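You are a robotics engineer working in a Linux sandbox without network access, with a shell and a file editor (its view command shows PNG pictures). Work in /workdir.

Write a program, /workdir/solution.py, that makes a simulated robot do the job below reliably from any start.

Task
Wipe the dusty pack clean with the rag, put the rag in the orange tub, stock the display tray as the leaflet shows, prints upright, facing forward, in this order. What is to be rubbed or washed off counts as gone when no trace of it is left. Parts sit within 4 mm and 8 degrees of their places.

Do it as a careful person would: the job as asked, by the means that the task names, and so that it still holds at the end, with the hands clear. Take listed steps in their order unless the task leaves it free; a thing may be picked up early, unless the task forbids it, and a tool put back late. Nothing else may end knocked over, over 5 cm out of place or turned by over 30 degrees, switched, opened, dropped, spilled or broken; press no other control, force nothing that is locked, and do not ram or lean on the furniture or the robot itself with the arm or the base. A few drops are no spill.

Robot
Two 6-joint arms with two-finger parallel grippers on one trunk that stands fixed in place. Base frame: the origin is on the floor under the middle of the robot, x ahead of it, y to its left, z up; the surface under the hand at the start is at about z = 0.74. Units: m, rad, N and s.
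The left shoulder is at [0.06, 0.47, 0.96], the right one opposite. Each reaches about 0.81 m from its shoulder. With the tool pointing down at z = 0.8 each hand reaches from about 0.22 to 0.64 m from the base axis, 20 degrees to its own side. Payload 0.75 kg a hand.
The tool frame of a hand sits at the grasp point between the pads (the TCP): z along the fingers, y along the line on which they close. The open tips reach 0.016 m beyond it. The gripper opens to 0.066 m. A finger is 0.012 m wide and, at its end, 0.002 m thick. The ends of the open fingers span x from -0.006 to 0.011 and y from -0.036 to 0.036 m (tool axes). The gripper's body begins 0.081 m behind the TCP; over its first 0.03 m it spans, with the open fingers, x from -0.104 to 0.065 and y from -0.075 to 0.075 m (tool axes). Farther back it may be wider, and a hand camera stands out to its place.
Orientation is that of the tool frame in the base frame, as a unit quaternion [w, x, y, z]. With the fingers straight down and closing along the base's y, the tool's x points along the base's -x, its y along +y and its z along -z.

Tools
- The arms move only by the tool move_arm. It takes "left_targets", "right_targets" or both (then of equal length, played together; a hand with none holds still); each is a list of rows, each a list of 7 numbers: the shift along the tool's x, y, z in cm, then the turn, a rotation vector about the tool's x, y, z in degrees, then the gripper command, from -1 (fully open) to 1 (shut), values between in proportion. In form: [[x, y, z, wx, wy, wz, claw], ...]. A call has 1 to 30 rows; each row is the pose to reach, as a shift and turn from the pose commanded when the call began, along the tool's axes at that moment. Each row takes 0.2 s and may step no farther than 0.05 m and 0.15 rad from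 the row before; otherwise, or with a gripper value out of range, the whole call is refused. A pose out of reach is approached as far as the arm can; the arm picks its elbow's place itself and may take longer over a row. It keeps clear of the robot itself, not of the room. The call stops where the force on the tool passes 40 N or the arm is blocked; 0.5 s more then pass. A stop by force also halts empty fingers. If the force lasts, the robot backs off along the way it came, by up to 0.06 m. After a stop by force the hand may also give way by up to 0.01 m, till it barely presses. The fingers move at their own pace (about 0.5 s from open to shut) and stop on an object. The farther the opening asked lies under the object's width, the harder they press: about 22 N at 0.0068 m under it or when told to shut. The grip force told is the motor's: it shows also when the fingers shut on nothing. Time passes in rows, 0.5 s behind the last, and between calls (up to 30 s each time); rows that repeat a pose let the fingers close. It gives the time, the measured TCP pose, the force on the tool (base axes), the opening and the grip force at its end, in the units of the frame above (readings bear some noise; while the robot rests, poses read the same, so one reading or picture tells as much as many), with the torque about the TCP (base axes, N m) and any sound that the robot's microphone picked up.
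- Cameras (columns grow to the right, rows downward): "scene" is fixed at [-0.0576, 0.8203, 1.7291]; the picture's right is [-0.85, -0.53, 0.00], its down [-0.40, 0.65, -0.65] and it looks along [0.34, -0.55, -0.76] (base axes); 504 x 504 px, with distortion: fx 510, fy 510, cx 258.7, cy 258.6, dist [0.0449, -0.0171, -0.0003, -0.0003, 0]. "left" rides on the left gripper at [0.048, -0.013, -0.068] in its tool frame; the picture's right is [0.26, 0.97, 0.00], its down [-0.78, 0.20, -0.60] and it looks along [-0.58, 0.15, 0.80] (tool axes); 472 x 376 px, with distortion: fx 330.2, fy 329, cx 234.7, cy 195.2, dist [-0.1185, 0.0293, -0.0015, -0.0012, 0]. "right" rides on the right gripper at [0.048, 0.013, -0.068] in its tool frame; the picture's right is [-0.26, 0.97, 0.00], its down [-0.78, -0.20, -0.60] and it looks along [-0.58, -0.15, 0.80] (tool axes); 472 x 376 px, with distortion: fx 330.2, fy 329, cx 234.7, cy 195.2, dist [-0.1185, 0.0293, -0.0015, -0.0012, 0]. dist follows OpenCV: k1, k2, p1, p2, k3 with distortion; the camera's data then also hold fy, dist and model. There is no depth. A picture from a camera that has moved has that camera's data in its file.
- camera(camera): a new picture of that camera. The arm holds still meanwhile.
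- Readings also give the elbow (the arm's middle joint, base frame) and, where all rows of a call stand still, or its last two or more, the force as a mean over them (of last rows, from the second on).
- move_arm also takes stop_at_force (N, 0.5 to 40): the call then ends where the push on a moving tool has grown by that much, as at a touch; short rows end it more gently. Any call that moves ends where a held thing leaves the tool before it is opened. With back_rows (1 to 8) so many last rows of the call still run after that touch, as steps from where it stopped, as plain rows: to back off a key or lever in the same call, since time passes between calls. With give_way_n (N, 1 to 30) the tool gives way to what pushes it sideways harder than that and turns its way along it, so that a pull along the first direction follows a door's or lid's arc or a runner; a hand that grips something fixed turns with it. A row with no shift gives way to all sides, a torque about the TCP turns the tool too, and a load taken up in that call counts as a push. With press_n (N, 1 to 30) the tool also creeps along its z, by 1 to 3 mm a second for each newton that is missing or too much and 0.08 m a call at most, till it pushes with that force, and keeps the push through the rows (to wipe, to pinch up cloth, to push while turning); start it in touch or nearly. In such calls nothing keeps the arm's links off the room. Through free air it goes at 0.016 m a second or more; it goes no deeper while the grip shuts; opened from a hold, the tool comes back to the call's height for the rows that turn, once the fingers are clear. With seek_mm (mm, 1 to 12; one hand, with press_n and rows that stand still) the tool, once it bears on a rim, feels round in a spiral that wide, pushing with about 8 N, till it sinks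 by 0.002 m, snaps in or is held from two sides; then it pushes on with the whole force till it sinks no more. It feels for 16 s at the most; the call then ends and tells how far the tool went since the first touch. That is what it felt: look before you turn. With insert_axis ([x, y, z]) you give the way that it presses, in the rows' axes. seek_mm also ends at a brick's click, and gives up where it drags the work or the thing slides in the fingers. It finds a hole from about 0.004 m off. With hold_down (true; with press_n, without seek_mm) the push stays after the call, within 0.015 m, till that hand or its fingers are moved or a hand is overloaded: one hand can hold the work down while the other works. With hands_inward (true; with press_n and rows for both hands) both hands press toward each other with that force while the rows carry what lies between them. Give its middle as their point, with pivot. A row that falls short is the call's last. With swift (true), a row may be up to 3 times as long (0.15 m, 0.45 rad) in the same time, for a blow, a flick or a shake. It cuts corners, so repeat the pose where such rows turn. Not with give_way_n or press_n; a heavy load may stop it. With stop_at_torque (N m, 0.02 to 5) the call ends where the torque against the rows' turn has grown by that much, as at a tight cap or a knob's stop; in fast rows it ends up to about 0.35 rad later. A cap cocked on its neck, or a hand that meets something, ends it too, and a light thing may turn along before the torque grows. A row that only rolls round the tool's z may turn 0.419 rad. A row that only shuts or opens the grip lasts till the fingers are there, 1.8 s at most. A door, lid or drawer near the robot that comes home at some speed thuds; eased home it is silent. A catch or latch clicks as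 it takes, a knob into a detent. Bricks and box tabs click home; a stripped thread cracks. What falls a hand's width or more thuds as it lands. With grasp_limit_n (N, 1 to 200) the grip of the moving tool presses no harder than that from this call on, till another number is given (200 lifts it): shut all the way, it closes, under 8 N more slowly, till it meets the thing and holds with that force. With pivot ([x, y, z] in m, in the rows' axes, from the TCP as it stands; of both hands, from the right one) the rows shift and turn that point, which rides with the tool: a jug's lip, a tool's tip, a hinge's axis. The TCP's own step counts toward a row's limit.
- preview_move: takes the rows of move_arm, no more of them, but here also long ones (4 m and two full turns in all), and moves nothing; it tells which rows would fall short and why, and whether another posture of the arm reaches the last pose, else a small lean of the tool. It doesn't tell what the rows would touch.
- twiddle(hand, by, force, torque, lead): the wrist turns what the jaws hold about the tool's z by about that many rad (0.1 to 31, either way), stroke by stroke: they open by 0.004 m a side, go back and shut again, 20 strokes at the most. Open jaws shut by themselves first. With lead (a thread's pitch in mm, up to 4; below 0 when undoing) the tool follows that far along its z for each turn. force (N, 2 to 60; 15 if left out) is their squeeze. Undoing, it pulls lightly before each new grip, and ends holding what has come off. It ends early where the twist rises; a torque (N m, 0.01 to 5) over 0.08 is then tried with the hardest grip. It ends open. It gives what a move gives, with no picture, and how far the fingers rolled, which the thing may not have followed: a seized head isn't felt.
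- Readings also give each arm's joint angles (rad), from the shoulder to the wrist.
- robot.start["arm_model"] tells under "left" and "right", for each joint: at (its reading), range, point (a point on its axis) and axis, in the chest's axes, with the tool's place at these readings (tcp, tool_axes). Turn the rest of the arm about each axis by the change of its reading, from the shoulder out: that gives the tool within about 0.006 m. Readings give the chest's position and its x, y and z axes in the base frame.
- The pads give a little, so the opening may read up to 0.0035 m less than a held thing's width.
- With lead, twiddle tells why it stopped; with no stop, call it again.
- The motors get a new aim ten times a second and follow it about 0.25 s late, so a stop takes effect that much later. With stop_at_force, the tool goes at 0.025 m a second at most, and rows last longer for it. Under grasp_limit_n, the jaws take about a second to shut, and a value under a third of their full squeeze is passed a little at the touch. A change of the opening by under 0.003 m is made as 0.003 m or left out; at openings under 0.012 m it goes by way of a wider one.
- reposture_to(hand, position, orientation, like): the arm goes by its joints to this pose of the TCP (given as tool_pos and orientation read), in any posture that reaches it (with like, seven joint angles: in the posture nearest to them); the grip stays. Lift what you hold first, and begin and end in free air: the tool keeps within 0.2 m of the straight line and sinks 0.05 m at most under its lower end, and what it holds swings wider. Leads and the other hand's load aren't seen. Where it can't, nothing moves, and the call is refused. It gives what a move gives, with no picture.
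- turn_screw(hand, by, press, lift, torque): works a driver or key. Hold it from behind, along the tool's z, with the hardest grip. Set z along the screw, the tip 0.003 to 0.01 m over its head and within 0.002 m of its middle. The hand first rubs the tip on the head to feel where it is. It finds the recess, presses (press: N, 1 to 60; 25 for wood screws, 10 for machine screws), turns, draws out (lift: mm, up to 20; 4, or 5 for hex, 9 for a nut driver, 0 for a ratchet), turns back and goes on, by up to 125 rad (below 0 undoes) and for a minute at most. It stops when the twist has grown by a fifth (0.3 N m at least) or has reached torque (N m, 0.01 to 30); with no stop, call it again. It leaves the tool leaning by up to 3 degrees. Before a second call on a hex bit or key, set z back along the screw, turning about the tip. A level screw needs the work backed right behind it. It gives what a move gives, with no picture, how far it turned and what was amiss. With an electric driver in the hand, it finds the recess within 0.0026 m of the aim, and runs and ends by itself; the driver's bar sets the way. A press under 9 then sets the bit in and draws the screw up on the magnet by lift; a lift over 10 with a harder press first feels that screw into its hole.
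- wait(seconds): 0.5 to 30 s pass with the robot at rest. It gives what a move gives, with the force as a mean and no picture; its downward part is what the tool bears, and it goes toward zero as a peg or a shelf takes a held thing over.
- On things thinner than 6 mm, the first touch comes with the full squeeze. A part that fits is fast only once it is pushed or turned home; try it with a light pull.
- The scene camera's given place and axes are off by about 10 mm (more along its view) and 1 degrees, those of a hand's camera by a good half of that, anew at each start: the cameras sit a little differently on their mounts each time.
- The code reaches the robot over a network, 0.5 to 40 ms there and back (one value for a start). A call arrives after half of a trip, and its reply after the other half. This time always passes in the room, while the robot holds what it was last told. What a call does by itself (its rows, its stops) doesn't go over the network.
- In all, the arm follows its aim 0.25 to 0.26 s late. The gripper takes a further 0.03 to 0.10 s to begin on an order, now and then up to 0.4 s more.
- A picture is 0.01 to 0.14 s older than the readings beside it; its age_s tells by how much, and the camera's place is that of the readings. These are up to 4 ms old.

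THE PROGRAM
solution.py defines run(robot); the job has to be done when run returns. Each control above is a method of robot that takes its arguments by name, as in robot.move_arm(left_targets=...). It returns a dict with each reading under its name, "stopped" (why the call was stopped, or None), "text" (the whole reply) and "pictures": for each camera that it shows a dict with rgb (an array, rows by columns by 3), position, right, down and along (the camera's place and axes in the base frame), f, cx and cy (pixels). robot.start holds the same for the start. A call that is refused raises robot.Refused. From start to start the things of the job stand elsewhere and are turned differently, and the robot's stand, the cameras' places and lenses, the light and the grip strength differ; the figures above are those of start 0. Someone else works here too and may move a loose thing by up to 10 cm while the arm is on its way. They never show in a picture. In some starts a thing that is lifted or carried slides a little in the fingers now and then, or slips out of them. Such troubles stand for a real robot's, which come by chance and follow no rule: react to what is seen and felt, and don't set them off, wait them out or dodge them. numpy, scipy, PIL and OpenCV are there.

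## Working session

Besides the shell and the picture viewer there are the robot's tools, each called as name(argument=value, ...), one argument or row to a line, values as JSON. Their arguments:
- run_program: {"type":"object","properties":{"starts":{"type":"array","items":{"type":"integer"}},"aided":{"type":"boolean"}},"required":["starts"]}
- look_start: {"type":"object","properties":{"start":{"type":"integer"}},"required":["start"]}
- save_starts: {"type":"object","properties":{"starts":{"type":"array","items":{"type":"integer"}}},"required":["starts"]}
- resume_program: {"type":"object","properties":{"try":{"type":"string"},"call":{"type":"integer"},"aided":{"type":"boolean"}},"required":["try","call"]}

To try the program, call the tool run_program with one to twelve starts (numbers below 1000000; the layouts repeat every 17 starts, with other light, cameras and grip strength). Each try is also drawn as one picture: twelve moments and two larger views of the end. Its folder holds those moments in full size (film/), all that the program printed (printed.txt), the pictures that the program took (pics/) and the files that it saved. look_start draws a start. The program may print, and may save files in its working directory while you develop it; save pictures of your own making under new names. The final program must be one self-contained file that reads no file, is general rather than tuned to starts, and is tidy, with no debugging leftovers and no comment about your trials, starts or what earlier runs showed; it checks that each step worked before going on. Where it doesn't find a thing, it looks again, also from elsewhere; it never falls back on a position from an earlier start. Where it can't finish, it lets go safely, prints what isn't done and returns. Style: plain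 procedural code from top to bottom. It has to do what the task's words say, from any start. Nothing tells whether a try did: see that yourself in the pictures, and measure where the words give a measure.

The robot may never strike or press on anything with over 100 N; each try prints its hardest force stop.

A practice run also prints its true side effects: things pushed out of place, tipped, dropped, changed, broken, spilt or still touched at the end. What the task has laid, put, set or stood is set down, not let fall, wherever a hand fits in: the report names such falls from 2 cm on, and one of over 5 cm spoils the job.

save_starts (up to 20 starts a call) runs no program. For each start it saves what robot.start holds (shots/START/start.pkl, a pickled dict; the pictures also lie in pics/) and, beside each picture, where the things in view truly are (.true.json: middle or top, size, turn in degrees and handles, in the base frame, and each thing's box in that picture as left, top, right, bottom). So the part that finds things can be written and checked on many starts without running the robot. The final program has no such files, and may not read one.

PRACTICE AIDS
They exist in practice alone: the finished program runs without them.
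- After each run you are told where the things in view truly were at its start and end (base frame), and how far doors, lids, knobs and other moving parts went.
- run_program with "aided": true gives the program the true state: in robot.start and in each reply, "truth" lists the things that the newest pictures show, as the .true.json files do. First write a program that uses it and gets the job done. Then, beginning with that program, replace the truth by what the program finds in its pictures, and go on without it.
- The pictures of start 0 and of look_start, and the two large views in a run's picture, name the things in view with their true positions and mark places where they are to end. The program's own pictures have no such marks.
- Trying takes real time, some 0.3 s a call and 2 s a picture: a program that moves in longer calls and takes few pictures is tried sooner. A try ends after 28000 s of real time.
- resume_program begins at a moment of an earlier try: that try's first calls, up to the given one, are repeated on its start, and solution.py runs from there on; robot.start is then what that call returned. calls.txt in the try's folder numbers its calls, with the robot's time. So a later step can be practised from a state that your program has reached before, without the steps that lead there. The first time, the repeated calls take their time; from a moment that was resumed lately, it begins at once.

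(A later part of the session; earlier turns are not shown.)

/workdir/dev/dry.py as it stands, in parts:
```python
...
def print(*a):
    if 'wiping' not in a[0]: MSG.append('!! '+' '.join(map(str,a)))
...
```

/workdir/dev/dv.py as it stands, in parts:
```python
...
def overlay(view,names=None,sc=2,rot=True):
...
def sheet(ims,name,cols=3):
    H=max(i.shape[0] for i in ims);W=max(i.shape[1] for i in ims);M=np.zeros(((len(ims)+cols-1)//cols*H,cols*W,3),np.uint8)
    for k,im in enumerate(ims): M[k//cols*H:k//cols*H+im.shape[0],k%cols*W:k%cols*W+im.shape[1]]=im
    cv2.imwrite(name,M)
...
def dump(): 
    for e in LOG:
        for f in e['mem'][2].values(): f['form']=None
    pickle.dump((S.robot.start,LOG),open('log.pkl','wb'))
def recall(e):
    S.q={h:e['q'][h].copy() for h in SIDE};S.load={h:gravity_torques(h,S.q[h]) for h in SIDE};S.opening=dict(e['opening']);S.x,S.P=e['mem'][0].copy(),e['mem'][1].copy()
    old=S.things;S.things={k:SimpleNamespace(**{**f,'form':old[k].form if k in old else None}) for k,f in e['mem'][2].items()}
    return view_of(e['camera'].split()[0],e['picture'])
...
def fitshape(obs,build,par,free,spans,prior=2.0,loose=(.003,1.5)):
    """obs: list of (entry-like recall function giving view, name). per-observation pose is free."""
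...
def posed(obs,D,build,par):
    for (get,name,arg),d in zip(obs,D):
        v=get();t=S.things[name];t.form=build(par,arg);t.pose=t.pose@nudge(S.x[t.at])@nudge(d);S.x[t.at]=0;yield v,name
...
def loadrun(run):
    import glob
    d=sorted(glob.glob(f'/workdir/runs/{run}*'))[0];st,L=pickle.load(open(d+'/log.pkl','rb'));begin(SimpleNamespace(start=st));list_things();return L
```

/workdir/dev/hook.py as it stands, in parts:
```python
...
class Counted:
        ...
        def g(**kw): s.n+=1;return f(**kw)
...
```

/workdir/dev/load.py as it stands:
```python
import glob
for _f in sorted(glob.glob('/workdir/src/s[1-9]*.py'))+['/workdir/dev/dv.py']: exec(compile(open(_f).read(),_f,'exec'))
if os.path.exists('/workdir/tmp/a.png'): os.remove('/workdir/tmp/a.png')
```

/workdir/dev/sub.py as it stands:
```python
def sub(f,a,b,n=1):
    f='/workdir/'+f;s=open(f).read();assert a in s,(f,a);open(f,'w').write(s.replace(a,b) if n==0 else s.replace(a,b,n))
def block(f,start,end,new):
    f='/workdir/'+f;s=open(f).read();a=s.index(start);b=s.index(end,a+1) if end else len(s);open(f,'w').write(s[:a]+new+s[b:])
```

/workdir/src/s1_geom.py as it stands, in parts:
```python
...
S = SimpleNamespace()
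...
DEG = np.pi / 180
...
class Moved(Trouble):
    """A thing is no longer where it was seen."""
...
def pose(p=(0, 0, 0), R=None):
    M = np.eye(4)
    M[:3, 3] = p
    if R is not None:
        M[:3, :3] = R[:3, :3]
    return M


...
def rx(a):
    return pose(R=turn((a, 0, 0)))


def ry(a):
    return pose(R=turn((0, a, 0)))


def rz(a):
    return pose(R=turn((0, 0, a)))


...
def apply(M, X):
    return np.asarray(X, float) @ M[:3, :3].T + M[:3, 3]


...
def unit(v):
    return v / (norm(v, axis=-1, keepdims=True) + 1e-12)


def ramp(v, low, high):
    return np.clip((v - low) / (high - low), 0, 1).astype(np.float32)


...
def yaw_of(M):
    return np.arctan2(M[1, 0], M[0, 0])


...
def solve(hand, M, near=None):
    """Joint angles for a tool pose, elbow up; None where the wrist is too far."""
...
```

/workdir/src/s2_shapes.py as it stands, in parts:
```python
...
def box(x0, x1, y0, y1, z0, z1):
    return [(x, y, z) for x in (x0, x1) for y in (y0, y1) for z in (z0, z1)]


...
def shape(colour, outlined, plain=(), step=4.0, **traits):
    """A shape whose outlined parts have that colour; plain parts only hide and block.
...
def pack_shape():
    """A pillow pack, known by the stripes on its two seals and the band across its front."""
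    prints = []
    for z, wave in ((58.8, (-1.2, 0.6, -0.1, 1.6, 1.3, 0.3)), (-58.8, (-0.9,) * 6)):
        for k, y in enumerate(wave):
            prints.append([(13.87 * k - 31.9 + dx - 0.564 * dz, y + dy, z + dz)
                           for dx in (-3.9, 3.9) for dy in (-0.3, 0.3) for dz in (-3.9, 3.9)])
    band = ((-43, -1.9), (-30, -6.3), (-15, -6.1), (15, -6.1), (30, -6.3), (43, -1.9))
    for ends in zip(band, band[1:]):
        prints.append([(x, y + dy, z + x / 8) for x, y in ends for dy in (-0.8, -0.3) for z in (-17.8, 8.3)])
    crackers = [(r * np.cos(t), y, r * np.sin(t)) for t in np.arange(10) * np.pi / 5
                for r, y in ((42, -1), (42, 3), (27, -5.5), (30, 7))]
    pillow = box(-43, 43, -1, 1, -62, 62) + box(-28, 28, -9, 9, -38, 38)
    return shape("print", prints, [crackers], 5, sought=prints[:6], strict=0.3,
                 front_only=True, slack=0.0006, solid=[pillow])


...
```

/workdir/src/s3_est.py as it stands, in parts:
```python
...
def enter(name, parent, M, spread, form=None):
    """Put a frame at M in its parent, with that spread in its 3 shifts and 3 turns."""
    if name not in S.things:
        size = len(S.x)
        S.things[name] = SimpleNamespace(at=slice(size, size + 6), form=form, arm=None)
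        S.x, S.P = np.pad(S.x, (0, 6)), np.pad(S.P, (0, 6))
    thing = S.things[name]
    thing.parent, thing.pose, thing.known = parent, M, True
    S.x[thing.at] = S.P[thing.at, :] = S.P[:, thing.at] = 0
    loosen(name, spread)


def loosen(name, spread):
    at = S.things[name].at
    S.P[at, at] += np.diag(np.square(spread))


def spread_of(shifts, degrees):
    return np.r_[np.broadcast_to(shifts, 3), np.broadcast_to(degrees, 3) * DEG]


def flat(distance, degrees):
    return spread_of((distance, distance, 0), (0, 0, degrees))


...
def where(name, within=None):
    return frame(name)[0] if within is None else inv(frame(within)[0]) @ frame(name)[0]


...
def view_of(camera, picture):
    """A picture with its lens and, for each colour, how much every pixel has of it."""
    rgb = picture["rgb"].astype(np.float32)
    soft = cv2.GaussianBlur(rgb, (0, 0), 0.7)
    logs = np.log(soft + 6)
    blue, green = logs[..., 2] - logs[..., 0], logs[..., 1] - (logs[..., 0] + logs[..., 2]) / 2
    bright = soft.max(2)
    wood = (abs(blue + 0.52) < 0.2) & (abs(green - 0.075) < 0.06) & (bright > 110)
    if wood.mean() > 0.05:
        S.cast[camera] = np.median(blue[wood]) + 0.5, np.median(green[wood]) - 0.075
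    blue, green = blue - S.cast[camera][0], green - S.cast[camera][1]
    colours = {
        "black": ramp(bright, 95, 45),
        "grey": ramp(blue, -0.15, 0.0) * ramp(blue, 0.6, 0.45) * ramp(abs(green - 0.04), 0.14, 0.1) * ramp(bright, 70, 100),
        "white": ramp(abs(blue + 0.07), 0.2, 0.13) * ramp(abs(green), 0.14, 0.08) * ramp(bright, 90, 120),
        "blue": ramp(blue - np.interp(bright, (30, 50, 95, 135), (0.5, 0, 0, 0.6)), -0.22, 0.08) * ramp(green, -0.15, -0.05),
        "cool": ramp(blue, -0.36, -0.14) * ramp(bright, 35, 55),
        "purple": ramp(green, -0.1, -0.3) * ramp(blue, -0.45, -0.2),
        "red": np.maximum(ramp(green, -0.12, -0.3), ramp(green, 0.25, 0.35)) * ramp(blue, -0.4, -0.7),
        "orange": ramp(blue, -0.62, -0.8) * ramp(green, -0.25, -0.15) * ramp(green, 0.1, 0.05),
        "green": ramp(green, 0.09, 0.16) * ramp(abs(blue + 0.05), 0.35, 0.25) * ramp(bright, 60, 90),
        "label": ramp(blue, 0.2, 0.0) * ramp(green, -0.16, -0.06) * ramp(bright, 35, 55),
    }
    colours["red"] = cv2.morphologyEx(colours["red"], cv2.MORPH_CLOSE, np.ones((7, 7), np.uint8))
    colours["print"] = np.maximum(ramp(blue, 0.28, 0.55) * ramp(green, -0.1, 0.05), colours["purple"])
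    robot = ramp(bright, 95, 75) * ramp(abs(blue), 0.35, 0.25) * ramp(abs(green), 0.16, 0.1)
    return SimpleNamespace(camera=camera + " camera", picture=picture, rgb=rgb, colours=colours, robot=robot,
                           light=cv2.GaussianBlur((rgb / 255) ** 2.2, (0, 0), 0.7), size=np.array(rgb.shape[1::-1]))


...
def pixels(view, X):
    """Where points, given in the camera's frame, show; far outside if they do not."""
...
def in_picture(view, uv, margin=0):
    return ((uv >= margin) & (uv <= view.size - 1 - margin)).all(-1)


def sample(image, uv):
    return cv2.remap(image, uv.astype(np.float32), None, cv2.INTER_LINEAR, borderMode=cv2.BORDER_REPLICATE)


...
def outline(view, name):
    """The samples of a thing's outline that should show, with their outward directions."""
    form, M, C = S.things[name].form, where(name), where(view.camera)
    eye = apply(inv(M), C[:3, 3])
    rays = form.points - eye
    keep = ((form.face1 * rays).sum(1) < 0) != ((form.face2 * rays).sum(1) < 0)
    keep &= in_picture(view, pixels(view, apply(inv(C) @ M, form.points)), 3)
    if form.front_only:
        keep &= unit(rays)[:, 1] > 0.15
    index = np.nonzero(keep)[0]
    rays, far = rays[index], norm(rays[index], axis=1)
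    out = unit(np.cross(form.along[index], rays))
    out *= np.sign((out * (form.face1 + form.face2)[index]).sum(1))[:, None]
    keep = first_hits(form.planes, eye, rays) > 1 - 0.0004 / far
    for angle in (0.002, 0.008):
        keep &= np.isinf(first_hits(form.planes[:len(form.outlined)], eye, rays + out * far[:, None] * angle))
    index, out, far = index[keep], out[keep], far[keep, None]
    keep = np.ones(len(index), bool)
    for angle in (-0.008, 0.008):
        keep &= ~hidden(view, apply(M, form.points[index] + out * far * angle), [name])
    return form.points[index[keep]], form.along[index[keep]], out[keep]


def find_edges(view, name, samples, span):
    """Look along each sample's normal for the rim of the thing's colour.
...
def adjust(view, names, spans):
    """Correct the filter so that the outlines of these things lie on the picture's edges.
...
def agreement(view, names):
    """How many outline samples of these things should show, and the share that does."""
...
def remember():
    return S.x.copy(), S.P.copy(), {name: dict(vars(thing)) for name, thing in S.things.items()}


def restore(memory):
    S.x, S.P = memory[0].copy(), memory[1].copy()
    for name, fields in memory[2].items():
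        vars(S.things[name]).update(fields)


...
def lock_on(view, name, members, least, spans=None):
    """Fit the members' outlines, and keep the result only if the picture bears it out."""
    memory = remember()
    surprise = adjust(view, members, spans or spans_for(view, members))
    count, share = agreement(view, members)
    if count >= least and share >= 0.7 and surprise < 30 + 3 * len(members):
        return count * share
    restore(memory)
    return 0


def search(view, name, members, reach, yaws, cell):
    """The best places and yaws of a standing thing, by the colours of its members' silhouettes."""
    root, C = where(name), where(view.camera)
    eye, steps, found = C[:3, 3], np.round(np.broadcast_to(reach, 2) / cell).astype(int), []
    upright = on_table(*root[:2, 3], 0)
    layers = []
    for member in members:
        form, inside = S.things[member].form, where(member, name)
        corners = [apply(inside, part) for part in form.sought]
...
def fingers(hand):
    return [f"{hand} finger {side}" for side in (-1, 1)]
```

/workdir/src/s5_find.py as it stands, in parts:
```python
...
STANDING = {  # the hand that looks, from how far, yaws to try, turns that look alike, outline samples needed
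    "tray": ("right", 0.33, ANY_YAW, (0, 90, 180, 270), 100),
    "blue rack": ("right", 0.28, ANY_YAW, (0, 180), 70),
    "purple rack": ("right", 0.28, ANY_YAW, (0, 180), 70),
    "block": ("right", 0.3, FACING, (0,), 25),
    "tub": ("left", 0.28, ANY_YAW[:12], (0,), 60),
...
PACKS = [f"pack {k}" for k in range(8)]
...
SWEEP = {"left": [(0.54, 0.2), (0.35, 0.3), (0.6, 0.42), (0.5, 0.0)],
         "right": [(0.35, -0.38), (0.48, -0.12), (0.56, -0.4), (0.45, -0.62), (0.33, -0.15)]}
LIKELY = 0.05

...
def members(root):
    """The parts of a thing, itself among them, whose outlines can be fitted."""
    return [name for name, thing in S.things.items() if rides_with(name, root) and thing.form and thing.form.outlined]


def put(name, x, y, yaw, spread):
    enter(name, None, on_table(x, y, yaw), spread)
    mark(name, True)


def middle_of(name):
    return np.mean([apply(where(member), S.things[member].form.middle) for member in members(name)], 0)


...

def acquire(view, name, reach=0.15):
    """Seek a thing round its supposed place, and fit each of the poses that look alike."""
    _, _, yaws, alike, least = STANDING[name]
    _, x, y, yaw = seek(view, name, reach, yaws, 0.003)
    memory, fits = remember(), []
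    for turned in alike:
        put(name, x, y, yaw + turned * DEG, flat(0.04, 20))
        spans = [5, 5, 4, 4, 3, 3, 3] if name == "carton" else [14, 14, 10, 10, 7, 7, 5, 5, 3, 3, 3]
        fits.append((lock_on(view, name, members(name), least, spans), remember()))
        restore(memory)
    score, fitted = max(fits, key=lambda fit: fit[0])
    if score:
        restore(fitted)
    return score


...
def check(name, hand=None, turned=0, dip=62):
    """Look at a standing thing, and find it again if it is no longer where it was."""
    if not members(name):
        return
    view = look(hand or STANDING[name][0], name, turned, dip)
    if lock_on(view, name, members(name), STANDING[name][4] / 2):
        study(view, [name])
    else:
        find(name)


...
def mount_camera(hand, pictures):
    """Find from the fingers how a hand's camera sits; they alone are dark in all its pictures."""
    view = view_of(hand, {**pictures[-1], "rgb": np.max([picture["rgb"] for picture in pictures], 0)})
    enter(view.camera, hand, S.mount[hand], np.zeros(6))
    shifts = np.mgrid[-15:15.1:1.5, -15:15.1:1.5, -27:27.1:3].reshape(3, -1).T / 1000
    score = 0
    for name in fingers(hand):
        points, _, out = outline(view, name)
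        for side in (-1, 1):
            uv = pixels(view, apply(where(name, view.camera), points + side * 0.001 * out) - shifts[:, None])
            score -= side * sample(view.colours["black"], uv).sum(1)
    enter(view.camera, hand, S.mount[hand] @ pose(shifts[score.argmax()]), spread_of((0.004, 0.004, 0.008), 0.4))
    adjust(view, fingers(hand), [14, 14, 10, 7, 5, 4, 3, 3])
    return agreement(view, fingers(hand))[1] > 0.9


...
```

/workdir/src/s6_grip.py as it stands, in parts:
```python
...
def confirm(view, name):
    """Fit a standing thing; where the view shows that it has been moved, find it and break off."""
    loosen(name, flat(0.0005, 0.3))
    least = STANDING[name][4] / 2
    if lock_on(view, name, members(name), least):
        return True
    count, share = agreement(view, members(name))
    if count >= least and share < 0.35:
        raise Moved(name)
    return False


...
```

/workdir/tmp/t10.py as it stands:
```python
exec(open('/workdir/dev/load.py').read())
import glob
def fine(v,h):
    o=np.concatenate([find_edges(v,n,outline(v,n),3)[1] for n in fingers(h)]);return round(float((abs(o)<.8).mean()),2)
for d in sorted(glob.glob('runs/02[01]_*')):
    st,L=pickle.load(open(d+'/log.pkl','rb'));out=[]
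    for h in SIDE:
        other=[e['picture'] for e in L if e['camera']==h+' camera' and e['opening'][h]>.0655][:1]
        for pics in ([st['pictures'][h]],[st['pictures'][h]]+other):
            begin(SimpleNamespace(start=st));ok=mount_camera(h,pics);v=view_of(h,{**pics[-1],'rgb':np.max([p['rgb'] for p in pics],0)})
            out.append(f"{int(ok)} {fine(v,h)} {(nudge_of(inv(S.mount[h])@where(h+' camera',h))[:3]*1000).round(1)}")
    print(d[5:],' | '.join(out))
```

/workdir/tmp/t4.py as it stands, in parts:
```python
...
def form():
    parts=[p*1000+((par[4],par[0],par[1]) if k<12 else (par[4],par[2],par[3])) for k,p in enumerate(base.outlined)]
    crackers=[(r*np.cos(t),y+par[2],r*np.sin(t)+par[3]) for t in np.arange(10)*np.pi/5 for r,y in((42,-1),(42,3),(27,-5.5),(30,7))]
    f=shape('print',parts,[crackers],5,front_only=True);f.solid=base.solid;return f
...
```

View /workdir/tmp/a.png

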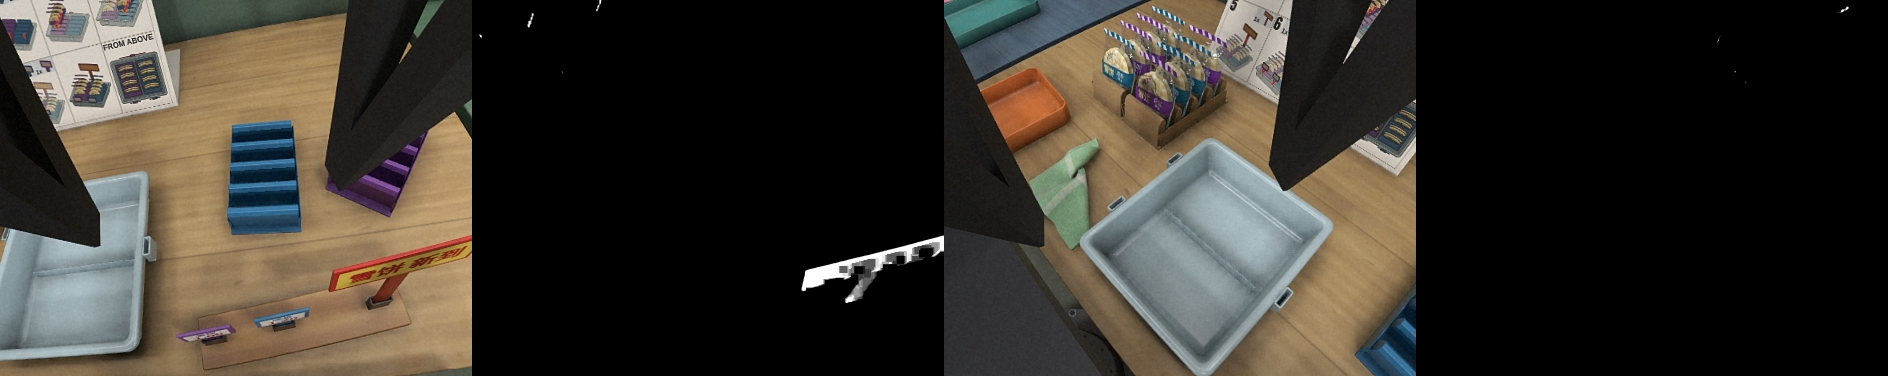

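```bash
cd /workdir && grep -B2 -A2 " dropped " runs/02[01]_*/notes.txt | cut -c1-200 | sed 's#runs/02._start##; s#/notes.txt##'
```

```text
11-[113s r114 n27 c65] slid [-0.8 -4.3  0.   0.   0.   0.8] | op 66.0 66.0
11-[131s r130 n30 c80] !! set_rack('purple',): Dropped right | op 66.0 15.5
11:[131s r130 n30 c80] dropped purple rack [ 560.5 -441.4  813.8   -0.1   -0.2  -27.3] [] | op 66.0 15.5
11-[196s r186 n45 c125] rack down [-0.9  0.2 -0.3  0.4  0.3 -0.1] | op 66.0 53.6
11-[200s r189 n47 c129] rests purple rack [(84, np.float64(1.0)), (124, np.float64(0.9758064516129032))] [-1.7 -1.6  0.   0.   0.  -0.1] | op 66.0 64.5
11-[224s r205 n49 c141] !! set_rack('blue',): Dropped right | op 66.0 0.0
11:[224s r205 n49 c141] dropped blue rack [ 665.3 -243.2  817.9    0.3   -0.1 -101.9] [] | op 66.0 0.0
11-[296s r261 n64 c182] rack down [-0.6  1.  -0.5  0.4  0.1 -0. ] | op 66.0 53.0
11-[299s r265 n66 c186] rests blue rack [(85, np.float64(0.9764705882352941)), (83, np.float64(0.963855421686747))] [-1.   1.2  0.   0.   0.  -0.3] | op 66.0 64.0
--
11-[498s r462 n82 c279] pack gripped 20.0 [ -28.    -2.9   42.7 -157.9    6.6  -49.8] | op 20.0 65.7
11-[501s r465 n82 c281] !! stock_pack('pack 2', 'purple', 1): Dropped left | op 0.0 65.7
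11:[501s r465 n82 c281] dropped pack 2 [645.7 319.5 853.  -11.8  11.2 -85.3] [] | op 0.0 65.7
11-[553s r506 n89 c303] !! stock_pack('pack 7', 'purple', 0): Moved carton | op 66.0 65.7
11-[578s r528 n92 c318] slide carton 50.8 [-66.3 -50.9  54.1  -1.6 144.9  -5.1] [20.  -1.4  0.   0.   0.  24. ] | op 50.8 65.7
--
13-[136s r140 n37 c86] rests purple rack [(86, np.float64(1.0)), (74, np.float64(0.9864864864864865))] [-0.2 -1.3  0.   0.  -0.   0.7] | op 65.9 64.5
13-[162s r161 n40 c100] !! set_rack('blue',): Dropped right | op 65.9 0.0
13:[162s r161 n40 c100] dropped blue rack [ 525.4 -279.1  866.8   -0.1   -0.7  -93.5] [] | op 65.9 0.0
13-[227s r212 n55 c142] rack down [ 0.8 -0.4 -0.3  0.1 -0.  -0.1] | op 65.9 50.2
13-[230s r215 n57 c146] rests blue rack [(84, np.float64(0.9523809523809523)), (64, np.float64(0.953125))] [ 0.8 -1.1  0.   0.  -0.   0.2] | op 65.9 64.3
--
16-[688s r688 n96 c364] pack gripped 17.4 [-29.8  -0.   40.8 166.3   0.   68.9] | op 17.4 65.7
16-[693s r692 n96 c366] !! stock_pack('pack 6', 'blue', 2): Dropped left | op 0.0 65.7
16:[693s r692 n96 c366] dropped pack 6 [658.2 218.2 894.7  -4.5   3.3 -61.8] [] | op 0.0 65.7
16-[750s r736 n102 c388] !! stock_pack('pack 3', 'blue', 1): Moved carton | op 27.3 65.7
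16-[790s r770 n105 c403] pack gripped 18.0 [-28.   -0.   43.1 171.7   0.   54.1] | op 18.0 65.7
--
2-[574s r573 n85 c314] pack gripped 17.7 [-28.   -0.   43.1 171.7   0.   54.1] | op 17.7 66.0
2-[577s r576 n85 c316] !! stock_pack('pack 6', 'blue', 2): Dropped left | op 0.0 66.0
2:[577s r576 n85 c316] dropped pack 6 [535.  170.2 856.7 -11.3  11.9 -90.8] [] | op 0.0 66.0
2-[628s r616 n91 c340] pack gripped 18.7 [-22.3  -2.1  47.    3.2 144.7  10.1] | op 18.7 66.0
2-[647s r635 n92 c345] pack shown [-0.3 -0.4 -1.9  4.1  0.8 -1. ] | op 18.0 66.0
```

```bash
cd /workdir && python - <<'E'
exec(open('/workdir/dev/sub.py').read())
f='src/s3_est.py'
sub(f,'ramp(green, 0.25, 0.35)) * ramp(blue, -0.4, -0.7)','ramp(green, 0.18, 0.27)) * ramp(blue, -0.4, -0.7)')
sub(f,'''    keep &= in_picture(view, pixels(view, apply(inv(C) @ M, form.points)), 3)
    if form.front_only:
        keep &= unit(rays)[:, 1] > 0.15
''','''    uv = pixels(view, apply(inv(C) @ M, form.points))
    keep &= in_picture(view, uv, 3)
    if form.colour != "black":
        keep &= sample(view.covered, uv[None])[0] < 0.8
    if form.front_only:
        keep &= unit(rays)[:, 1] > 0.3
''')
sub(f,'''colours=colours, robot=robot,
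''','''colours=colours, robot=robot,
                           covered=cv2.erode(cv2.blur(robot, (3, 3)), np.ones((5, 5))),
''')
sub(f,"share >= 0.7 and","share >= 0.64 and")
sub(f,'''def search(view,''','''def grid(*axes):
    return np.stack(np.meshgrid(*axes), -1).reshape(-1, len(axes))


def steps_to(reach, step):
    return np.arange(-round(reach / step), round(reach / step) + 1) * step


def best_matches(view, root, names, turns, shifts, width):
    """Turns and shifts in the root's frame, ranked by how well the things' colours then end at their outlines."""
    to_camera, sides, found = where(root, view.camera), [], []
    for name in names:
        points, _, out = outline(view, name)
        sides += [(view.colours[S.things[name].form.colour], sign, apply(where(name, root), points - sign * width * out))
                  for sign in (-1, 1) if len(points)]
    for R in turns if sides else ():
        score = sum(sign * sample(colour, pixels(view, apply(to_camera, apply(R, X) + shifts[:, None]))).sum(1)
                    for colour, sign, X in sides)
        found.append((score.max(), pose(shifts[score.argmax()]) @ R))
    return [D for _, D in sorted(found, key=lambda entry: -entry[0])]


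def search(view,''')
f='src/s2_shapes.py'
sub(f,'''front_only=True, slack=0.0006, solid=[pillow])''','''front_only=True, slack=0.0006, solid=[pillow],
                 hiding=[*prints[12:], crackers, box(-43, 43, -1, 1, 54.5, 63)])''')
f='src/s5_find.py'
block(f,'    shifts = np.mgrid[-15:15.1','    adjust(view, fingers','''    shifts = grid(steps_to(0.027, 0.0015), steps_to(0.018, 0.0015), steps_to(0.027, 0.003))
    D = best_matches(view, hand, fingers(hand), [np.eye(4)], shifts, 0.001)[0]
    enter(view.camera, hand, inv(D) @ S.mount[hand], spread_of((0.004, 0.004, 0.008), 0.4))
''')
sub(f,'''def acquire(view, name, reach=0.15):
    """Seek a thing round its supposed place, and fit each of the poses that look alike."""
    _, _, yaws, alike, least = STANDING[name]
''','''def relock(view, name, reach, degrees):
    """Fit a standing thing that may have shifted and turned by so much."""
    memory, offsets = remember(), steps_to(reach, 0.002 if reach < 0.03 else 0.004)
    turns = [rz(angle) for angle in steps_to(degrees, 1.5 if reach < 0.03 else 3) * DEG]
    for D in best_matches(view, name, members(name), turns, grid(offsets, offsets, [0]), 0.002)[:2]:
        M = where(name) @ D
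        put(name, *M[:2, 3], yaw_of(M), flat(0.004, 2))
        loosen(view.camera.replace(" camera", "") if view.camera != "scene camera" else view.camera, spread_of(0.001, 0.2))
        score = lock_on(view, name, members(name), STANDING[name][4] / 2, [7, 7, 5, 5, 3, 3, 3])
        if score:
            return score
        restore(memory)
    return 0


def acquire(view, name, reach=0.15):
    """Seek a thing round its supposed place, and fit each of the poses that look alike."""
    _, _, yaws, alike, least = STANDING[name]
    if name == "tray" and len(members(name)) > 1:
        return relock(view, name, 0.12, 24)
''')
sub(f,'LIKELY = 0.05','LIKELY = 0.03')
sub(f,'"right": [(0.35, -0.38), (0.48, -0.12), (0.56, -0.4), (0.45, -0.62), (0.33, -0.15)]','"right": [(0.32, -0.42), (0.45, -0.4), (0.48, -0.12), (0.58, -0.4), (0.45, -0.62), (0.33, -0.2)]')
sub(f,'''    if lock_on(view, name, members(name), STANDING[name][4] / 2):
        study''','''    if lock_on(view, name, members(name), STANDING[name][4] / 2) or relock(view, name, 0.016, 7):
        study''')
f='src/s6_grip.py'
sub(f,'''    if count >= least and share < 0.35:
        raise Moved(name)
    return False''','''    if count >= least and relock(view, name, 0.008, 3):
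        return True
    if count >= least and share < 0.3:
        raise Moved(name)
    return False''')
block(f,'    points, _, out = outline(view, name)\n    if len(points) < least','        thing = S.things[name]','''    turns = [pose(pivot) @ rx(tilt) @ ry(angle) @ pose(-pivot) for tilt, angle in grid(steps_to(16, 8), steps_to(39, 3)) * DEG]
    slides = grid(steps_to(0.014, 0.0028), [0], steps_to(0.014, 0.0028) - 0.0056)
    memory = remember()
    for D in best_matches(view, name, [name], turns, slides, 0.0017)[:5]:
''')
E
python tmp/t10.py | cut -c1-100 | tail -4
cat > tmp/t12.py <<'E'
# replay confirm on logged pictures where the lock had failed
exec(open('/workdir/dev/load.py').read())
import glob
P=lambda t:pose(t.get('centre',t.get('top')))@rz(t['yaw']*DEG)
for d in sys.argv[1:]:
    L=loadrun('021_start'+d);out=[]
    for i,e in enumerate(L):
        for n,r in e.get('locks',[])[:2]:
            if r==0 and n in ('tray','carton') and 'look' not in e['tag'] and 'survey' not in e['tag'] and e['mem'][2][n]['known']:
                v=recall(e);M=where(n);c,s=agreement(v,members(n));t0=time.time()
                try: r=int(confirm(v,n))
                except Moved: r='M'
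                c2,s2=agreement(v,members(n))
                out.append(f"{i}{e['camera'][0]}{n[0]}:{r}({c},{s:.2f}>{s2:.2f},{norm(where(n)[:3,3]-M[:3,3])*1000:.0f}mm)")
    print(d,*out)
E
time python tmp/t12.py 22 24 12 16 11 4
```

```text
021_start24 1 0.97 [-2.7 -1.4 -0.4] | 1 1.0 [-2.8 -1.5 -0.4] | 1 0.98 [  4.3   0.5 -16.7] | 1 0.99 [
021_start26 1 0.97 [ 1.  -1.5 -8.2] | 1 0.97 [ 1.  -1.5 -8.2] | 1 0.84 [-5.1 -8.   3.8] | 1 0.99 [-5
021_start3 1 0.99 [-6.1 -1.1 13.6] | 1 0.99 [-6.2 -1.1 13.6] | 1 0.94 [-1.2  1.1  4.2] | 1 1.0 [-1.2
021_start4 1 0.99 [ 5.4  0.7 10. ] | 1 0.99 [ 5.4  0.6 10.1] | 1 0.97 [-0.2  3.8 -5.6] | 1 1.0 [-0.2
22 32rt:0(0,0.00>0.00,0mm) 34rt:0(0,0.00>0.00,0mm) 35lt:1(129,0.78>0.75,0mm) 52rt:0(0,0.00>0.00,0mm) 64lc:1(155,0.44>0.70,1mm) 70rt:0(1,1.00>1.00,0mm) 74rc:1(380,0.63>0.65,1mm) 78rt:0(20,0.55>0.55,0mm) 92rt:1(93,0.56>0.69,2mm) 96rc:1(173,0.23>0.64,2mm) 98rc:1(173,0.42>0.66,2mm) 102rt:1(181,0.62>0.74,0mm) 106lc:0(6,0.33>0.33,0mm) 112rt:1(295,0.73>0.71,0mm) 118rt:1(154,0.71>0.69,0mm) 130lt:1(389,0.72>0.70,0mm) 131lt:1(394,0.72>0.71,0mm) 132lt:M(468,0.25>0.25,0mm)
24 32lt:1(130,0.75>0.81,0mm) 40rt:0(26,0.42>0.42,0mm) 42rt:0(7,0.57>0.57,0mm) 64lc:1(149,0.62>0.66,1mm) 102lc:0(8,0.00>0.00,0mm) 104lc:0(8,0.25>0.25,0mm) 106lc:0(8,0.12>0.12,0mm)
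12 35rt:0(41,1.00>1.00,0mm) 36lt:1(133,0.78>0.78,0mm) 47rt:0(0,0.00>0.00,0mm) 49rt:0(0,0.00>0.00,0mm) 105rt:1(360,0.64>0.70,0mm) 120lt:1(436,0.62>0.68,0mm) 121lt:1(418,0.60>0.69,1mm) 124lt:1(436,0.63>0.70,0mm) 125lt:1(427,0.63>0.67,0mm) 128lt:1(439,0.51>0.69,1mm) 129lt:1(419,0.53>0.69,1mm)
16 27rt:0(47,1.00>1.00,0mm) 34rt:0(0,0.00>0.00,0mm) 36rt:0(0,0.00>0.00,0mm) 37lt:1(123,0.80>0.77,0mm) 45lt:1(161,0.73>0.73,0mm) 49lt:1(189,0.76>0.72,1mm) 55rt:0(0,0.00>0.00,0mm) 62rt:0(7,0.43>0.43,0mm) 68lc:1(140,0.50>0.68,1mm) 74rt:0(24,0.42>0.42,0mm) 79rc:1(354,0.63>0.65,1mm) 90rt:0(93,0.55>0.55,0mm) 101rc:M(170,0.28>0.28,0mm) 103rc:1(173,0.49>0.66,2mm) 107rt:1(195,0.62>0.74,0mm) 111lc:0(0,0.00>0.00,0mm) 115lc:0(0,0.00>0.00,0mm) 121rt:1(170,0.80>0.82,0mm) 127rt:1(225,0.73>0.71,1mm) 131rt:1(216,0.70>0.71,1mm) 135rt:1(198,0.63>0.70,1mm)
11 41rt:0(0,0.00>0.00,0mm) 43rt:0(0,0.00>0.00,0mm) 44lt:1(132,0.79>0.76,0mm) 60rt:0(16,1.00>1.00,0mm) 62rt:0(35,0.91>0.91,0mm) 69rt:0(0,0.00>0.00,0mm) 76rt:0(0,0.00>0.00,0mm) 88lc:0(106,0.51>0.51,0mm) 91lc:1(107,0.52>0.64,4mm) 94rc:0(380,0.50>0.50,0mm) 95rc:1(358,0.54>0.66,1mm) 96rc:0(321,0.54>0.54,0mm) 98rc:0(380,0.48>0.48,0mm) 99rc:1(357,0.50>0.66,1mm) 100rc:0(321,0.50>0.50,0mm)
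4 68lc:1(111,0.57>0.72,1mm) 71rc:1(320,0.42>0.70,1mm) 82rt:1(160,0.75>0.76,0mm) 89rt:1(276,0.73>0.78,0mm) 93rc:1(174,0.63>0.69,1mm) 97rt:1(293,0.66>0.72,0mm) 101lc:0(0,0.00>0.00,0mm) 107rt:1(334,0.71>0.71,0mm) 125rt:1(111,0.63>0.69,1mm) 129rt:0(96,0.57>0.57,0mm)
real	0m27.819s
user	0m45.806s
sys	0m0.232s
```

```bash
cd /workdir && cat > tmp/t13.py <<'E'
exec(open('/workdir/dev/load.py').read())
# per-edge residuals of the pack model -> least squares for the y and z of each sample
from scipy.spatial import cKDTree
rows={}
for d in '2 3 4 10 12 13 22 24'.split():
    L=loadrun('021_start'+d);form=S.things['pack 0'].form;tree=cKDTree(form.points)
    for e in L:
        if not any(r and (n=='carton' or 'pack' in n) for n,r in e.get('locks',[])[:1]): continue
        v=recall(e)
        for n in PACKS:
            if not S.things[n].known: continue
            s=outline(v,n)
            if len(s[0])<50: continue
            nr,off,cl=find_edges(v,n,s,4);M=where(n,v.camera);X=apply(M,s[0])
            slope=(np.c_[nr,-(nr*X[:,:2]).sum(1)/X[:,2]]*v.picture['f']/X[:,2:])@M[:3,:3]/1000
            for p,a,o,c,sl in zip(s[0],s[1],off,cl,slope):
                k=(('top' if p[2]>.05 else 'bot' if p[2]<-.05 else 'band')+('V' if abs(a[2])>.5 else 'H'), 'hi' if abs(a[2])<.5 and (p[2]>.0588 or -.05<p[2]<.05 and p[2]-p[0]/8>-.005 or -.0588<p[2]<-.05) else 'lo' if abs(a[2])<.5 else '', int(np.floor((p[0]*1000+(0 if abs(p[2])<.05 else 38.8-0*p[2]))/ (14.4 if abs(p[2])<.05 else 13.87))))
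                rows.setdefault(k,[]).append(np.r_[o,c,sl])
for k in sorted(rows):
    R=np.array(rows[k]);g=R[:,1]>0
    if len(R)<150: continue
    A=R[g,2:];w=np.ones(g.sum())
    for _ in range(5):
        x=np.linalg.solve(A.T@(A*w[:,None])+np.eye(3)*np.array([30 if 'H' in k[0] else 3,3,3 if 'H' in k[0] else 30]),A.T@(w*R[g,0]));w=1/(1+((R[g,0]-A@x)/.7)**2)
    print(k,len(R),f"found {g.mean():.2f} ok {(g&(abs(R[:,0])<2)).mean():.2f} med {np.median(abs(R[g,0])):.2f}>{np.median(abs(R[g,0]-A@x)):.2f}",x)
E
python tmp/t13.py
```

```text
('bandH', 'hi', -3) 2304 found 0.91 ok 0.83 med 0.48>0.42 [-0.06 -0.99  0.53]
('bandH', 'hi', -2) 1903 found 0.82 ok 0.80 med 0.16>0.14 [-0.03 -0.65  0.49]
('bandH', 'hi', -1) 1760 found 0.98 ok 0.96 med 0.22>0.15 [-0.01 -1.04  0.56]
('bandH', 'hi', 0) 1818 found 0.98 ok 0.95 med 0.21>0.17 [-0.02 -1.11  0.72]
('bandH', 'hi', 1) 2378 found 0.95 ok 0.92 med 0.32>0.16 [-0.03 -1.41  0.7 ]
('bandH', 'hi', 2) 2930 found 0.89 ok 0.85 med 0.65>0.35 [ 0.03 -1.53  0.49]
('bandH', 'lo', -3) 790 found 0.85 ok 0.60 med 0.66>0.59 [-0.01 -0.46  0.52]
('bandH', 'lo', -2) 739 found 0.99 ok 0.95 med 0.20>0.10 [-0.01 -0.77  0.38]
('bandH', 'lo', -1) 1058 found 1.00 ok 0.88 med 0.30>0.24 [ 0.03 -0.96  0.48]
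('bandH', 'lo', 0) 1306 found 1.00 ok 0.90 med 0.43>0.30 [ 0.03  0.5  -0.58]
('bandH', 'lo', 1) 1482 found 0.99 ok 0.91 med 0.30>0.29 [-0.01  0.05 -0.06]
('bandH', 'lo', 2) 1973 found 0.96 ok 0.87 med 0.58>0.51 [ 0.02 -1.34  1.17]
('bandV', '', -3) 3568 found 0.77 ok 0.56 med 1.07>1.06 [0.03 0.47 0.02]
('bandV', '', 2) 4387 found 0.92 ok 0.78 med 0.63>0.62 [ 0.27  1.14 -0.14]
('botH', 'hi', 0) 361 found 0.70 ok 0.63 med 1.00>0.34 [-0.    0.52  0.41]
('botH', 'hi', 1) 386 found 0.87 ok 0.58 med 0.34>0.38 [0.01 0.06 0.11]
('botH', 'hi', 2) 386 found 0.98 ok 0.79 med 0.42>0.38 [0.   0.2  0.05]
('botH', 'hi', 3) 386 found 0.91 ok 0.75 med 0.48>0.53 [-0.   -0.14  0.4 ]
('botH', 'hi', 4) 386 found 0.96 ok 0.82 med 0.65>0.31 [0.01 0.45 0.21]
('botH', 'hi', 5) 386 found 0.88 ok 0.52 med 0.92>0.64 [ 0.02  0.   -0.26]
('botH', 'lo', 0) 330 found 0.71 ok 0.60 med 0.70>0.34 [-0.   -0.21 -0.37]
('botH', 'lo', 1) 356 found 0.63 ok 0.56 med 0.46>0.31 [-0.   -0.01 -0.38]
('botH', 'lo', 2) 359 found 0.63 ok 0.59 med 0.77>0.45 [0.01 0.6  0.12]
('botH', 'lo', 3) 359 found 0.65 ok 0.61 med 0.25>0.23 [ 0.    0.1  -0.28]
('botH', 'lo', 4) 357 found 0.67 ok 0.63 med 0.26>0.21 [ 0.01  0.44 -0.31]
('botH', 'lo', 5) 356 found 0.65 ok 0.62 med 0.33>0.21 [ 0.01  0.19 -0.48]
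('botV', '', 0) 702 found 1.00 ok 1.00 med 0.63>0.12 [ 0.54 -0.68  0.02]
('botV', '', 1) 772 found 0.97 ok 0.97 med 0.19>0.12 [ 0.13 -0.33  0.  ]
('botV', '', 2) 772 found 0.91 ok 0.91 med 0.21>0.21 [ 0.18 -0.04  0.01]
('botV', '', 3) 772 found 0.97 ok 0.97 med 0.23>0.21 [ 0.06 -0.05  0.01]
('botV', '', 4) 772 found 0.97 ok 0.97 med 0.56>0.11 [-0.25  0.89 -0.01]
('botV', '', 5) 772 found 0.97 ok 0.97 med 0.43>0.32 [-0.33  0.1  -0.01]
('topH', 'hi', 0) 2264 found 0.88 ok 0.76 med 1.05>0.34 [-0.06  0.9  -1.04]
('topH', 'hi', 1) 2402 found 0.98 ok 0.88 med 0.54>0.53 [-0.01 -0.64  0.3 ]
('topH', 'hi', 2) 2422 found 0.98 ok 0.61 med 1.79>0.35 [-0.03  0.6   1.26]
('topH', 'hi', 3) 2411 found 0.96 ok 0.89 med 0.43>0.28 [ 0.01  1.09 -0.15]
('topH', 'hi', 4) 2353 found 0.96 ok 0.89 med 0.49>0.24 [0.02 0.55 0.16]
('topH', 'hi', 5) 2023 found 0.95 ok 0.88 med 0.70>0.30 [ 0.03 -0.39 -0.4 ]
('topH', 'lo', 0) 2327 found 0.93 ok 0.83 med 0.48>0.32 [-0.11  0.61 -0.45]
('topH', 'lo', 1) 2418 found 0.95 ok 0.85 med 0.83>0.39 [-0.01 -0.65  0.83]
('topH', 'lo', 2) 2438 found 0.98 ok 0.87 med 1.19>0.33 [-0.03  0.77  0.67]
('topH', 'lo', 3) 2431 found 0.92 ok 0.85 med 0.34>0.32 [ 0.03  0.23 -0.09]
('topH', 'lo', 4) 2386 found 0.89 ok 0.78 med 0.34>0.34 [ 0.    0.08 -0.02]
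('topH', 'lo', 5) 1929 found 0.94 ok 0.85 med 0.35>0.27 [ 0.02  0.18 -0.24]
('topV', '', 0) 4566 found 0.94 ok 0.88 med 0.48>0.46 [-0.46  0.46 -0.01]
('topV', '', 1) 4724 found 0.95 ok 0.94 med 0.67>0.37 [ 0.43 -1.02  0.08]
('topV', '', 2) 4762 found 0.95 ok 0.94 med 0.77>0.23 [0.48 0.66 0.01]
('topV', '', 3) 4787 found 0.96 ok 0.96 med 0.25>0.16 [-0.14  0.52 -0.04]
('topV', '', 4) 4661 found 0.96 ok 0.95 med 0.23>0.22 [-0.15 -0.11 -0.04]
('topV', '', 5) 3937 found 0.95 ok 0.94 med 0.38>0.25 [-0.09 -0.62 -0.  ]
```

```bash
cd /workdir && cat > tmp/t14.py <<'E'
exec(open('/workdir/dev/load.py').read())
import random;random.seed(1)
obs=[]
for d in '2 3 4 10 12 13 22 24'.split():
    L=loadrun('021_start'+d);c=[]
    for e in L:
        if not any(r and (n=='carton' or 'pack' in n) for n,r in e.get('locks',[])[:1]) or e['camera'][0]=='s': continue
        v=recall(e)
        for n in PACKS:
            if S.things[n].known and len(outline(v,n)[0])>=80: c.append((e,n))
    for e,n in random.sample(c,30): obs.append((lambda e=e:recall(e),n,0))
    del L
par={}
for r,(z,wave) in enumerate(((58.8, (-1.2, 0.6, -0.1, 1.6, 1.3, 0.3)), (-58.8, (-0.9,) * 6))):
    for k,y in enumerate(wave): par.update({f'y{r}{k}':y,f'z{r}{k}':z,f's{r}{k}':0.,f't{r}{k}':0.})
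    par[f'x{r}']=-31.9;par[f'p{r}']=13.87
for k,y in enumerate((-1.9,-6.3,-6.1,-6.1,-6.3,-1.9)): par[f'bt{k}']=y;par[f'bb{k}']=y
par.update(zt=8.3,zb=-17.8,w=3.9,h=3.9,sk=.564,xl=-43,xr=43,sl=12.5)
def build(p,arg):
    prints=[]
    for r in (0,1):
        for k in range(6):
            prints.append([(p[f'p{r}']*k+p[f'x{r}']+dx-p['sk']*dz,p[f'y{r}{k}']+dy+p[f's{r}{k}']*(dx-p['sk']*dz)/10+p[f't{r}{k}']*dz/10,p[f'z{r}{k}']+dz) for dx in (-p['w'],p['w']) for dy in (-.3,.3) for dz in (-p['h'],p['h'])])
    xs=(p['xl'],-30,-15,15,30,p['xr'])
    for a in range(5):
        prints.append([(xs[k],p[f'b{e}{k}']+dy,p['z'+e]+xs[k]*p['sl']/100) for k in (a,a+1) for dy in (-.8,-.3) for e in 'bt'])
    crackers = [(r * np.cos(t), y, r * np.sin(t)) for t in np.arange(10) * np.pi / 5 for r, y in ((42, -1), (42, 3), (27, -5.5), (30, 7))]
    pillow = box(-43, 43, -1, 1, -62, 62) + box(-28, 28, -9, 9, -38, 38)
    return shape("print", prints, [crackers], 5, sought=prints[:6], strict=0.3,front_only=True, slack=0.0006, solid=[pillow],hiding=[*prints[12:], crackers, box(-43, 43, -1, 1, 54.5, 63)])
D=fitshape(obs,build,par,[k for k in par if k not in('sk',)],[4,4,3,3,3,3],prior=1.0,loose=(.001,1))
print(np.mean(D,0)*1000)
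sh=[agreement(v,[n])[1] for v,n in posed(obs,D,build,par)];print(np.percentile(sh,[5,25,50,75]))
pickle.dump(par,open('tmp/packpar.pkl','wb'))
E
time python tmp/t14.py
```

```text
med 0.23 24670 {'y00': -0.75, 'z00': 58.26, 's00': -2.19, 't00': -1.69, 'y01': -0.73, 'z01': 59.75, 's01': 1.39, 't01': -0.48, 'y02': 0.33, 'z02': 59.98, 's02': 0.6, 't02': 1.4, 'y03': 1.99, 'z03': 58.71, 's03': 0.12, 't03': 1.06, 'y04': 1.1, 'z04': 58.89, 's04': -0.99, 't04': 0.56, 'y05': -0.29, 'z05': 58.6, 's05': -0.52, 't05': -1.27, 'x0': -31.97, 'p0': 13.77, 'y10': -1.25, 'z10': -58.05, 's10': -0.28, 't10': 1.75, 'y11': -0.92, 'z11': -58.7, 's11': -0.58, 't11': 0.24, 'y12': -0.51, 'z12': -58.42, 's12': 0.92, 't12': -0.24, 'y13': -0.72, 'z13': -58.67, 's13': -0.73, 't13': 0.12, 'y14': 0.26, 'z14': -59.22, 's14': -0.08, 't14': 0.55, 'y15': -0.6, 'z15': -59.23, 's15': -0.96, 't15': -0.59, 'x1': -31.81, 'p1': 13.79, 'bt0': -1.97, 'bb0': -1.11, 'bt1': -7.67, 'bb1': -7.73, 'bt2': -7.12, 'bb2': -7.43, 'bt3': -7.11, 'bb3': -7.09, 'bt4': -8.08, 'bb4': -7.42, 'bt5': -0.91, 'bb5': -1.3, 'zt': 8.91, 'zb': -17.04, 'w': 3.9, 'h': 3.91, 'sk': 0.56, 'xl': -43.24, 'xr': 43.14, 'sl': 12.08}
[ 0.11 -0.03  0.01 -0.59 -1.92  0.74]
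[0.81 0.89 0.93 0.95]
real	1m34.956s
user	2m28.821s
sys	0m0.659s
```

```bash
cd /workdir && python - <<'E'
exec(open('/workdir/dev/sub.py').read())
f='src/s2_shapes.py'
block(f,'def pack_shape','    crackers =','''def pack_shape():
    """A pillow pack, known by the stripes on its two crinkled seals and the band across its front."""
    stripes = (  # y and z of each stripe's middle, and the slopes of its y along x and z
        (-0.8, 58.3, -0.22, -0.17), (-0.7, 59.8, 0.14, -0.05), (0.3, 60.0, 0.06, 0.14),
        (2.0, 58.7, 0.01, 0.11), (1.1, 58.9, -0.1, 0.06), (-0.3, 58.6, -0.05, -0.13),
        (-1.3, -58.1, -0.03, 0.18), (-0.9, -58.7, -0.06, 0.02), (-0.5, -58.4, 0.09, -0.02),
        (-0.7, -58.7, -0.07, 0.01), (0.3, -59.2, -0.01, 0.05), (-0.6, -59.2, -0.1, -0.06))
    corners = [(dx - 0.564 * dz, dy, dz) for dx in (-3.9, 3.9) for dy in (-0.3, 0.3) for dz in (-3.9, 3.9)]
    prints = [[(13.78 * (k % 6) - 31.9 + dx, y + dy + along * dx + up * dz, z + dz) for dx, dy, dz in corners]
              for k, (y, z, along, up) in enumerate(stripes)]
    band = ((-43.2, -1.6), (-30, -7.7), (-15, -7.3), (15, -7.1), (30, -7.8), (43.2, -1.1))
    for ends in zip(band, band[1:]):
        prints.append([(x, y + dy, z + 0.121 * x) for x, y in ends for dy in (-0.8, -0.3) for z in (-17.0, 8.9)])
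''')
E
time python tmp/t12.py 22 24 12 16 11 4 | tr ' ' '\n' | grep -v "(.\{1,2\}," | tr '\n' ' '
```

```text
22 35lt:1(129,0.78>0.75,0mm) 64lc:1(154,0.51>0.77,1mm) 74rc:1(369,0.67>0.69,0mm) 96rc:1(174,0.22>0.66,1mm) 98rc:1(174,0.44>0.70,2mm) 102rt:1(181,0.70>0.76,0mm) 112rt:1(297,0.78>0.78,0mm) 118rt:1(149,0.72>0.71,0mm) 130lt:1(396,0.74>0.73,0mm) 131lt:1(403,0.73>0.73,0mm) 132lt:M(477,0.25>0.25,0mm) 24 32lt:1(130,0.75>0.81,0mm) 64lc:1(154,0.64>0.78,1mm) 12 36lt:1(133,0.78>0.78,0mm) 105rt:1(363,0.67>0.73,1mm) 120lt:1(440,0.64>0.70,1mm) 121lt:1(420,0.62>0.69,1mm) 124lt:1(441,0.65>0.70,0mm) 125lt:1(428,0.65>0.69,0mm) 128lt:1(445,0.53>0.69,1mm) 129lt:1(423,0.54>0.70,1mm) 16 37lt:1(123,0.80>0.77,0mm) 45lt:1(161,0.73>0.73,0mm) 49lt:1(189,0.76>0.72,1mm) 68lc:1(130,0.57>0.74,2mm) 79rc:1(343,0.67>0.68,1mm) 101rc:1(170,0.25>0.65,1mm) 103rc:1(173,0.50>0.66,2mm) 107rt:1(193,0.60>0.77,0mm) 121rt:1(168,0.81>0.82,0mm) 127rt:1(221,0.74>0.74,1mm) 131rt:1(211,0.71>0.73,1mm) 135rt:1(192,0.64>0.70,1mm) 11 44lt:1(132,0.79>0.76,0mm) 88lc:1(102,0.55>0.68,1mm) 94rc:0(371,0.53>0.53,0mm) 95rc:0(359,0.58>0.58,0mm) 96rc:0(313,0.52>0.52,0mm) 98rc:0(370,0.54>0.54,0mm) 99rc:1(359,0.48>0.65,1mm) 100rc:0(314,0.52>0.52,0mm) 4 68lc:1(108,0.68>0.78,0mm) 71rc:1(319,0.41>0.77,1mm) 82rt:1(158,0.76>0.77,0mm) 89rt:1(274,0.73>0.80,0mm) 93rc:1(177,0.68>0.80,2mm) 97rt:1(291,0.68>0.74,1mm) 107rt:1(336,0.73>0.75,0mm) 125rt:1(109,0.65>0.71,1mm) 
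real	0m29.977s
user	0m47.648s
sys	0m0.284s
```

```bash
cd /workdir && cat > tmp/t15.py <<'E'
exec(open('/workdir/dev/load.py').read())
ims=[]
for run,i in (('22',96),('22',74),('16',101)):
    L=loadrun('021_start'+run);v=recall(L[i]);confirm(v,'carton');sc=4
    c=pixels(v,apply(inv(where(v.camera)),middle_of('carton')));x,y=(c*sc).astype(int)
    im=overlay(v,members('carton'),sc,False);ims.append(im[max(y-450,0):y+450,max(x-310,0):x+310][::-1,::-1].copy())
sheet(ims,'tmp/a.png',3)
E
python tmp/t15.py
```

```text
(no output)
```

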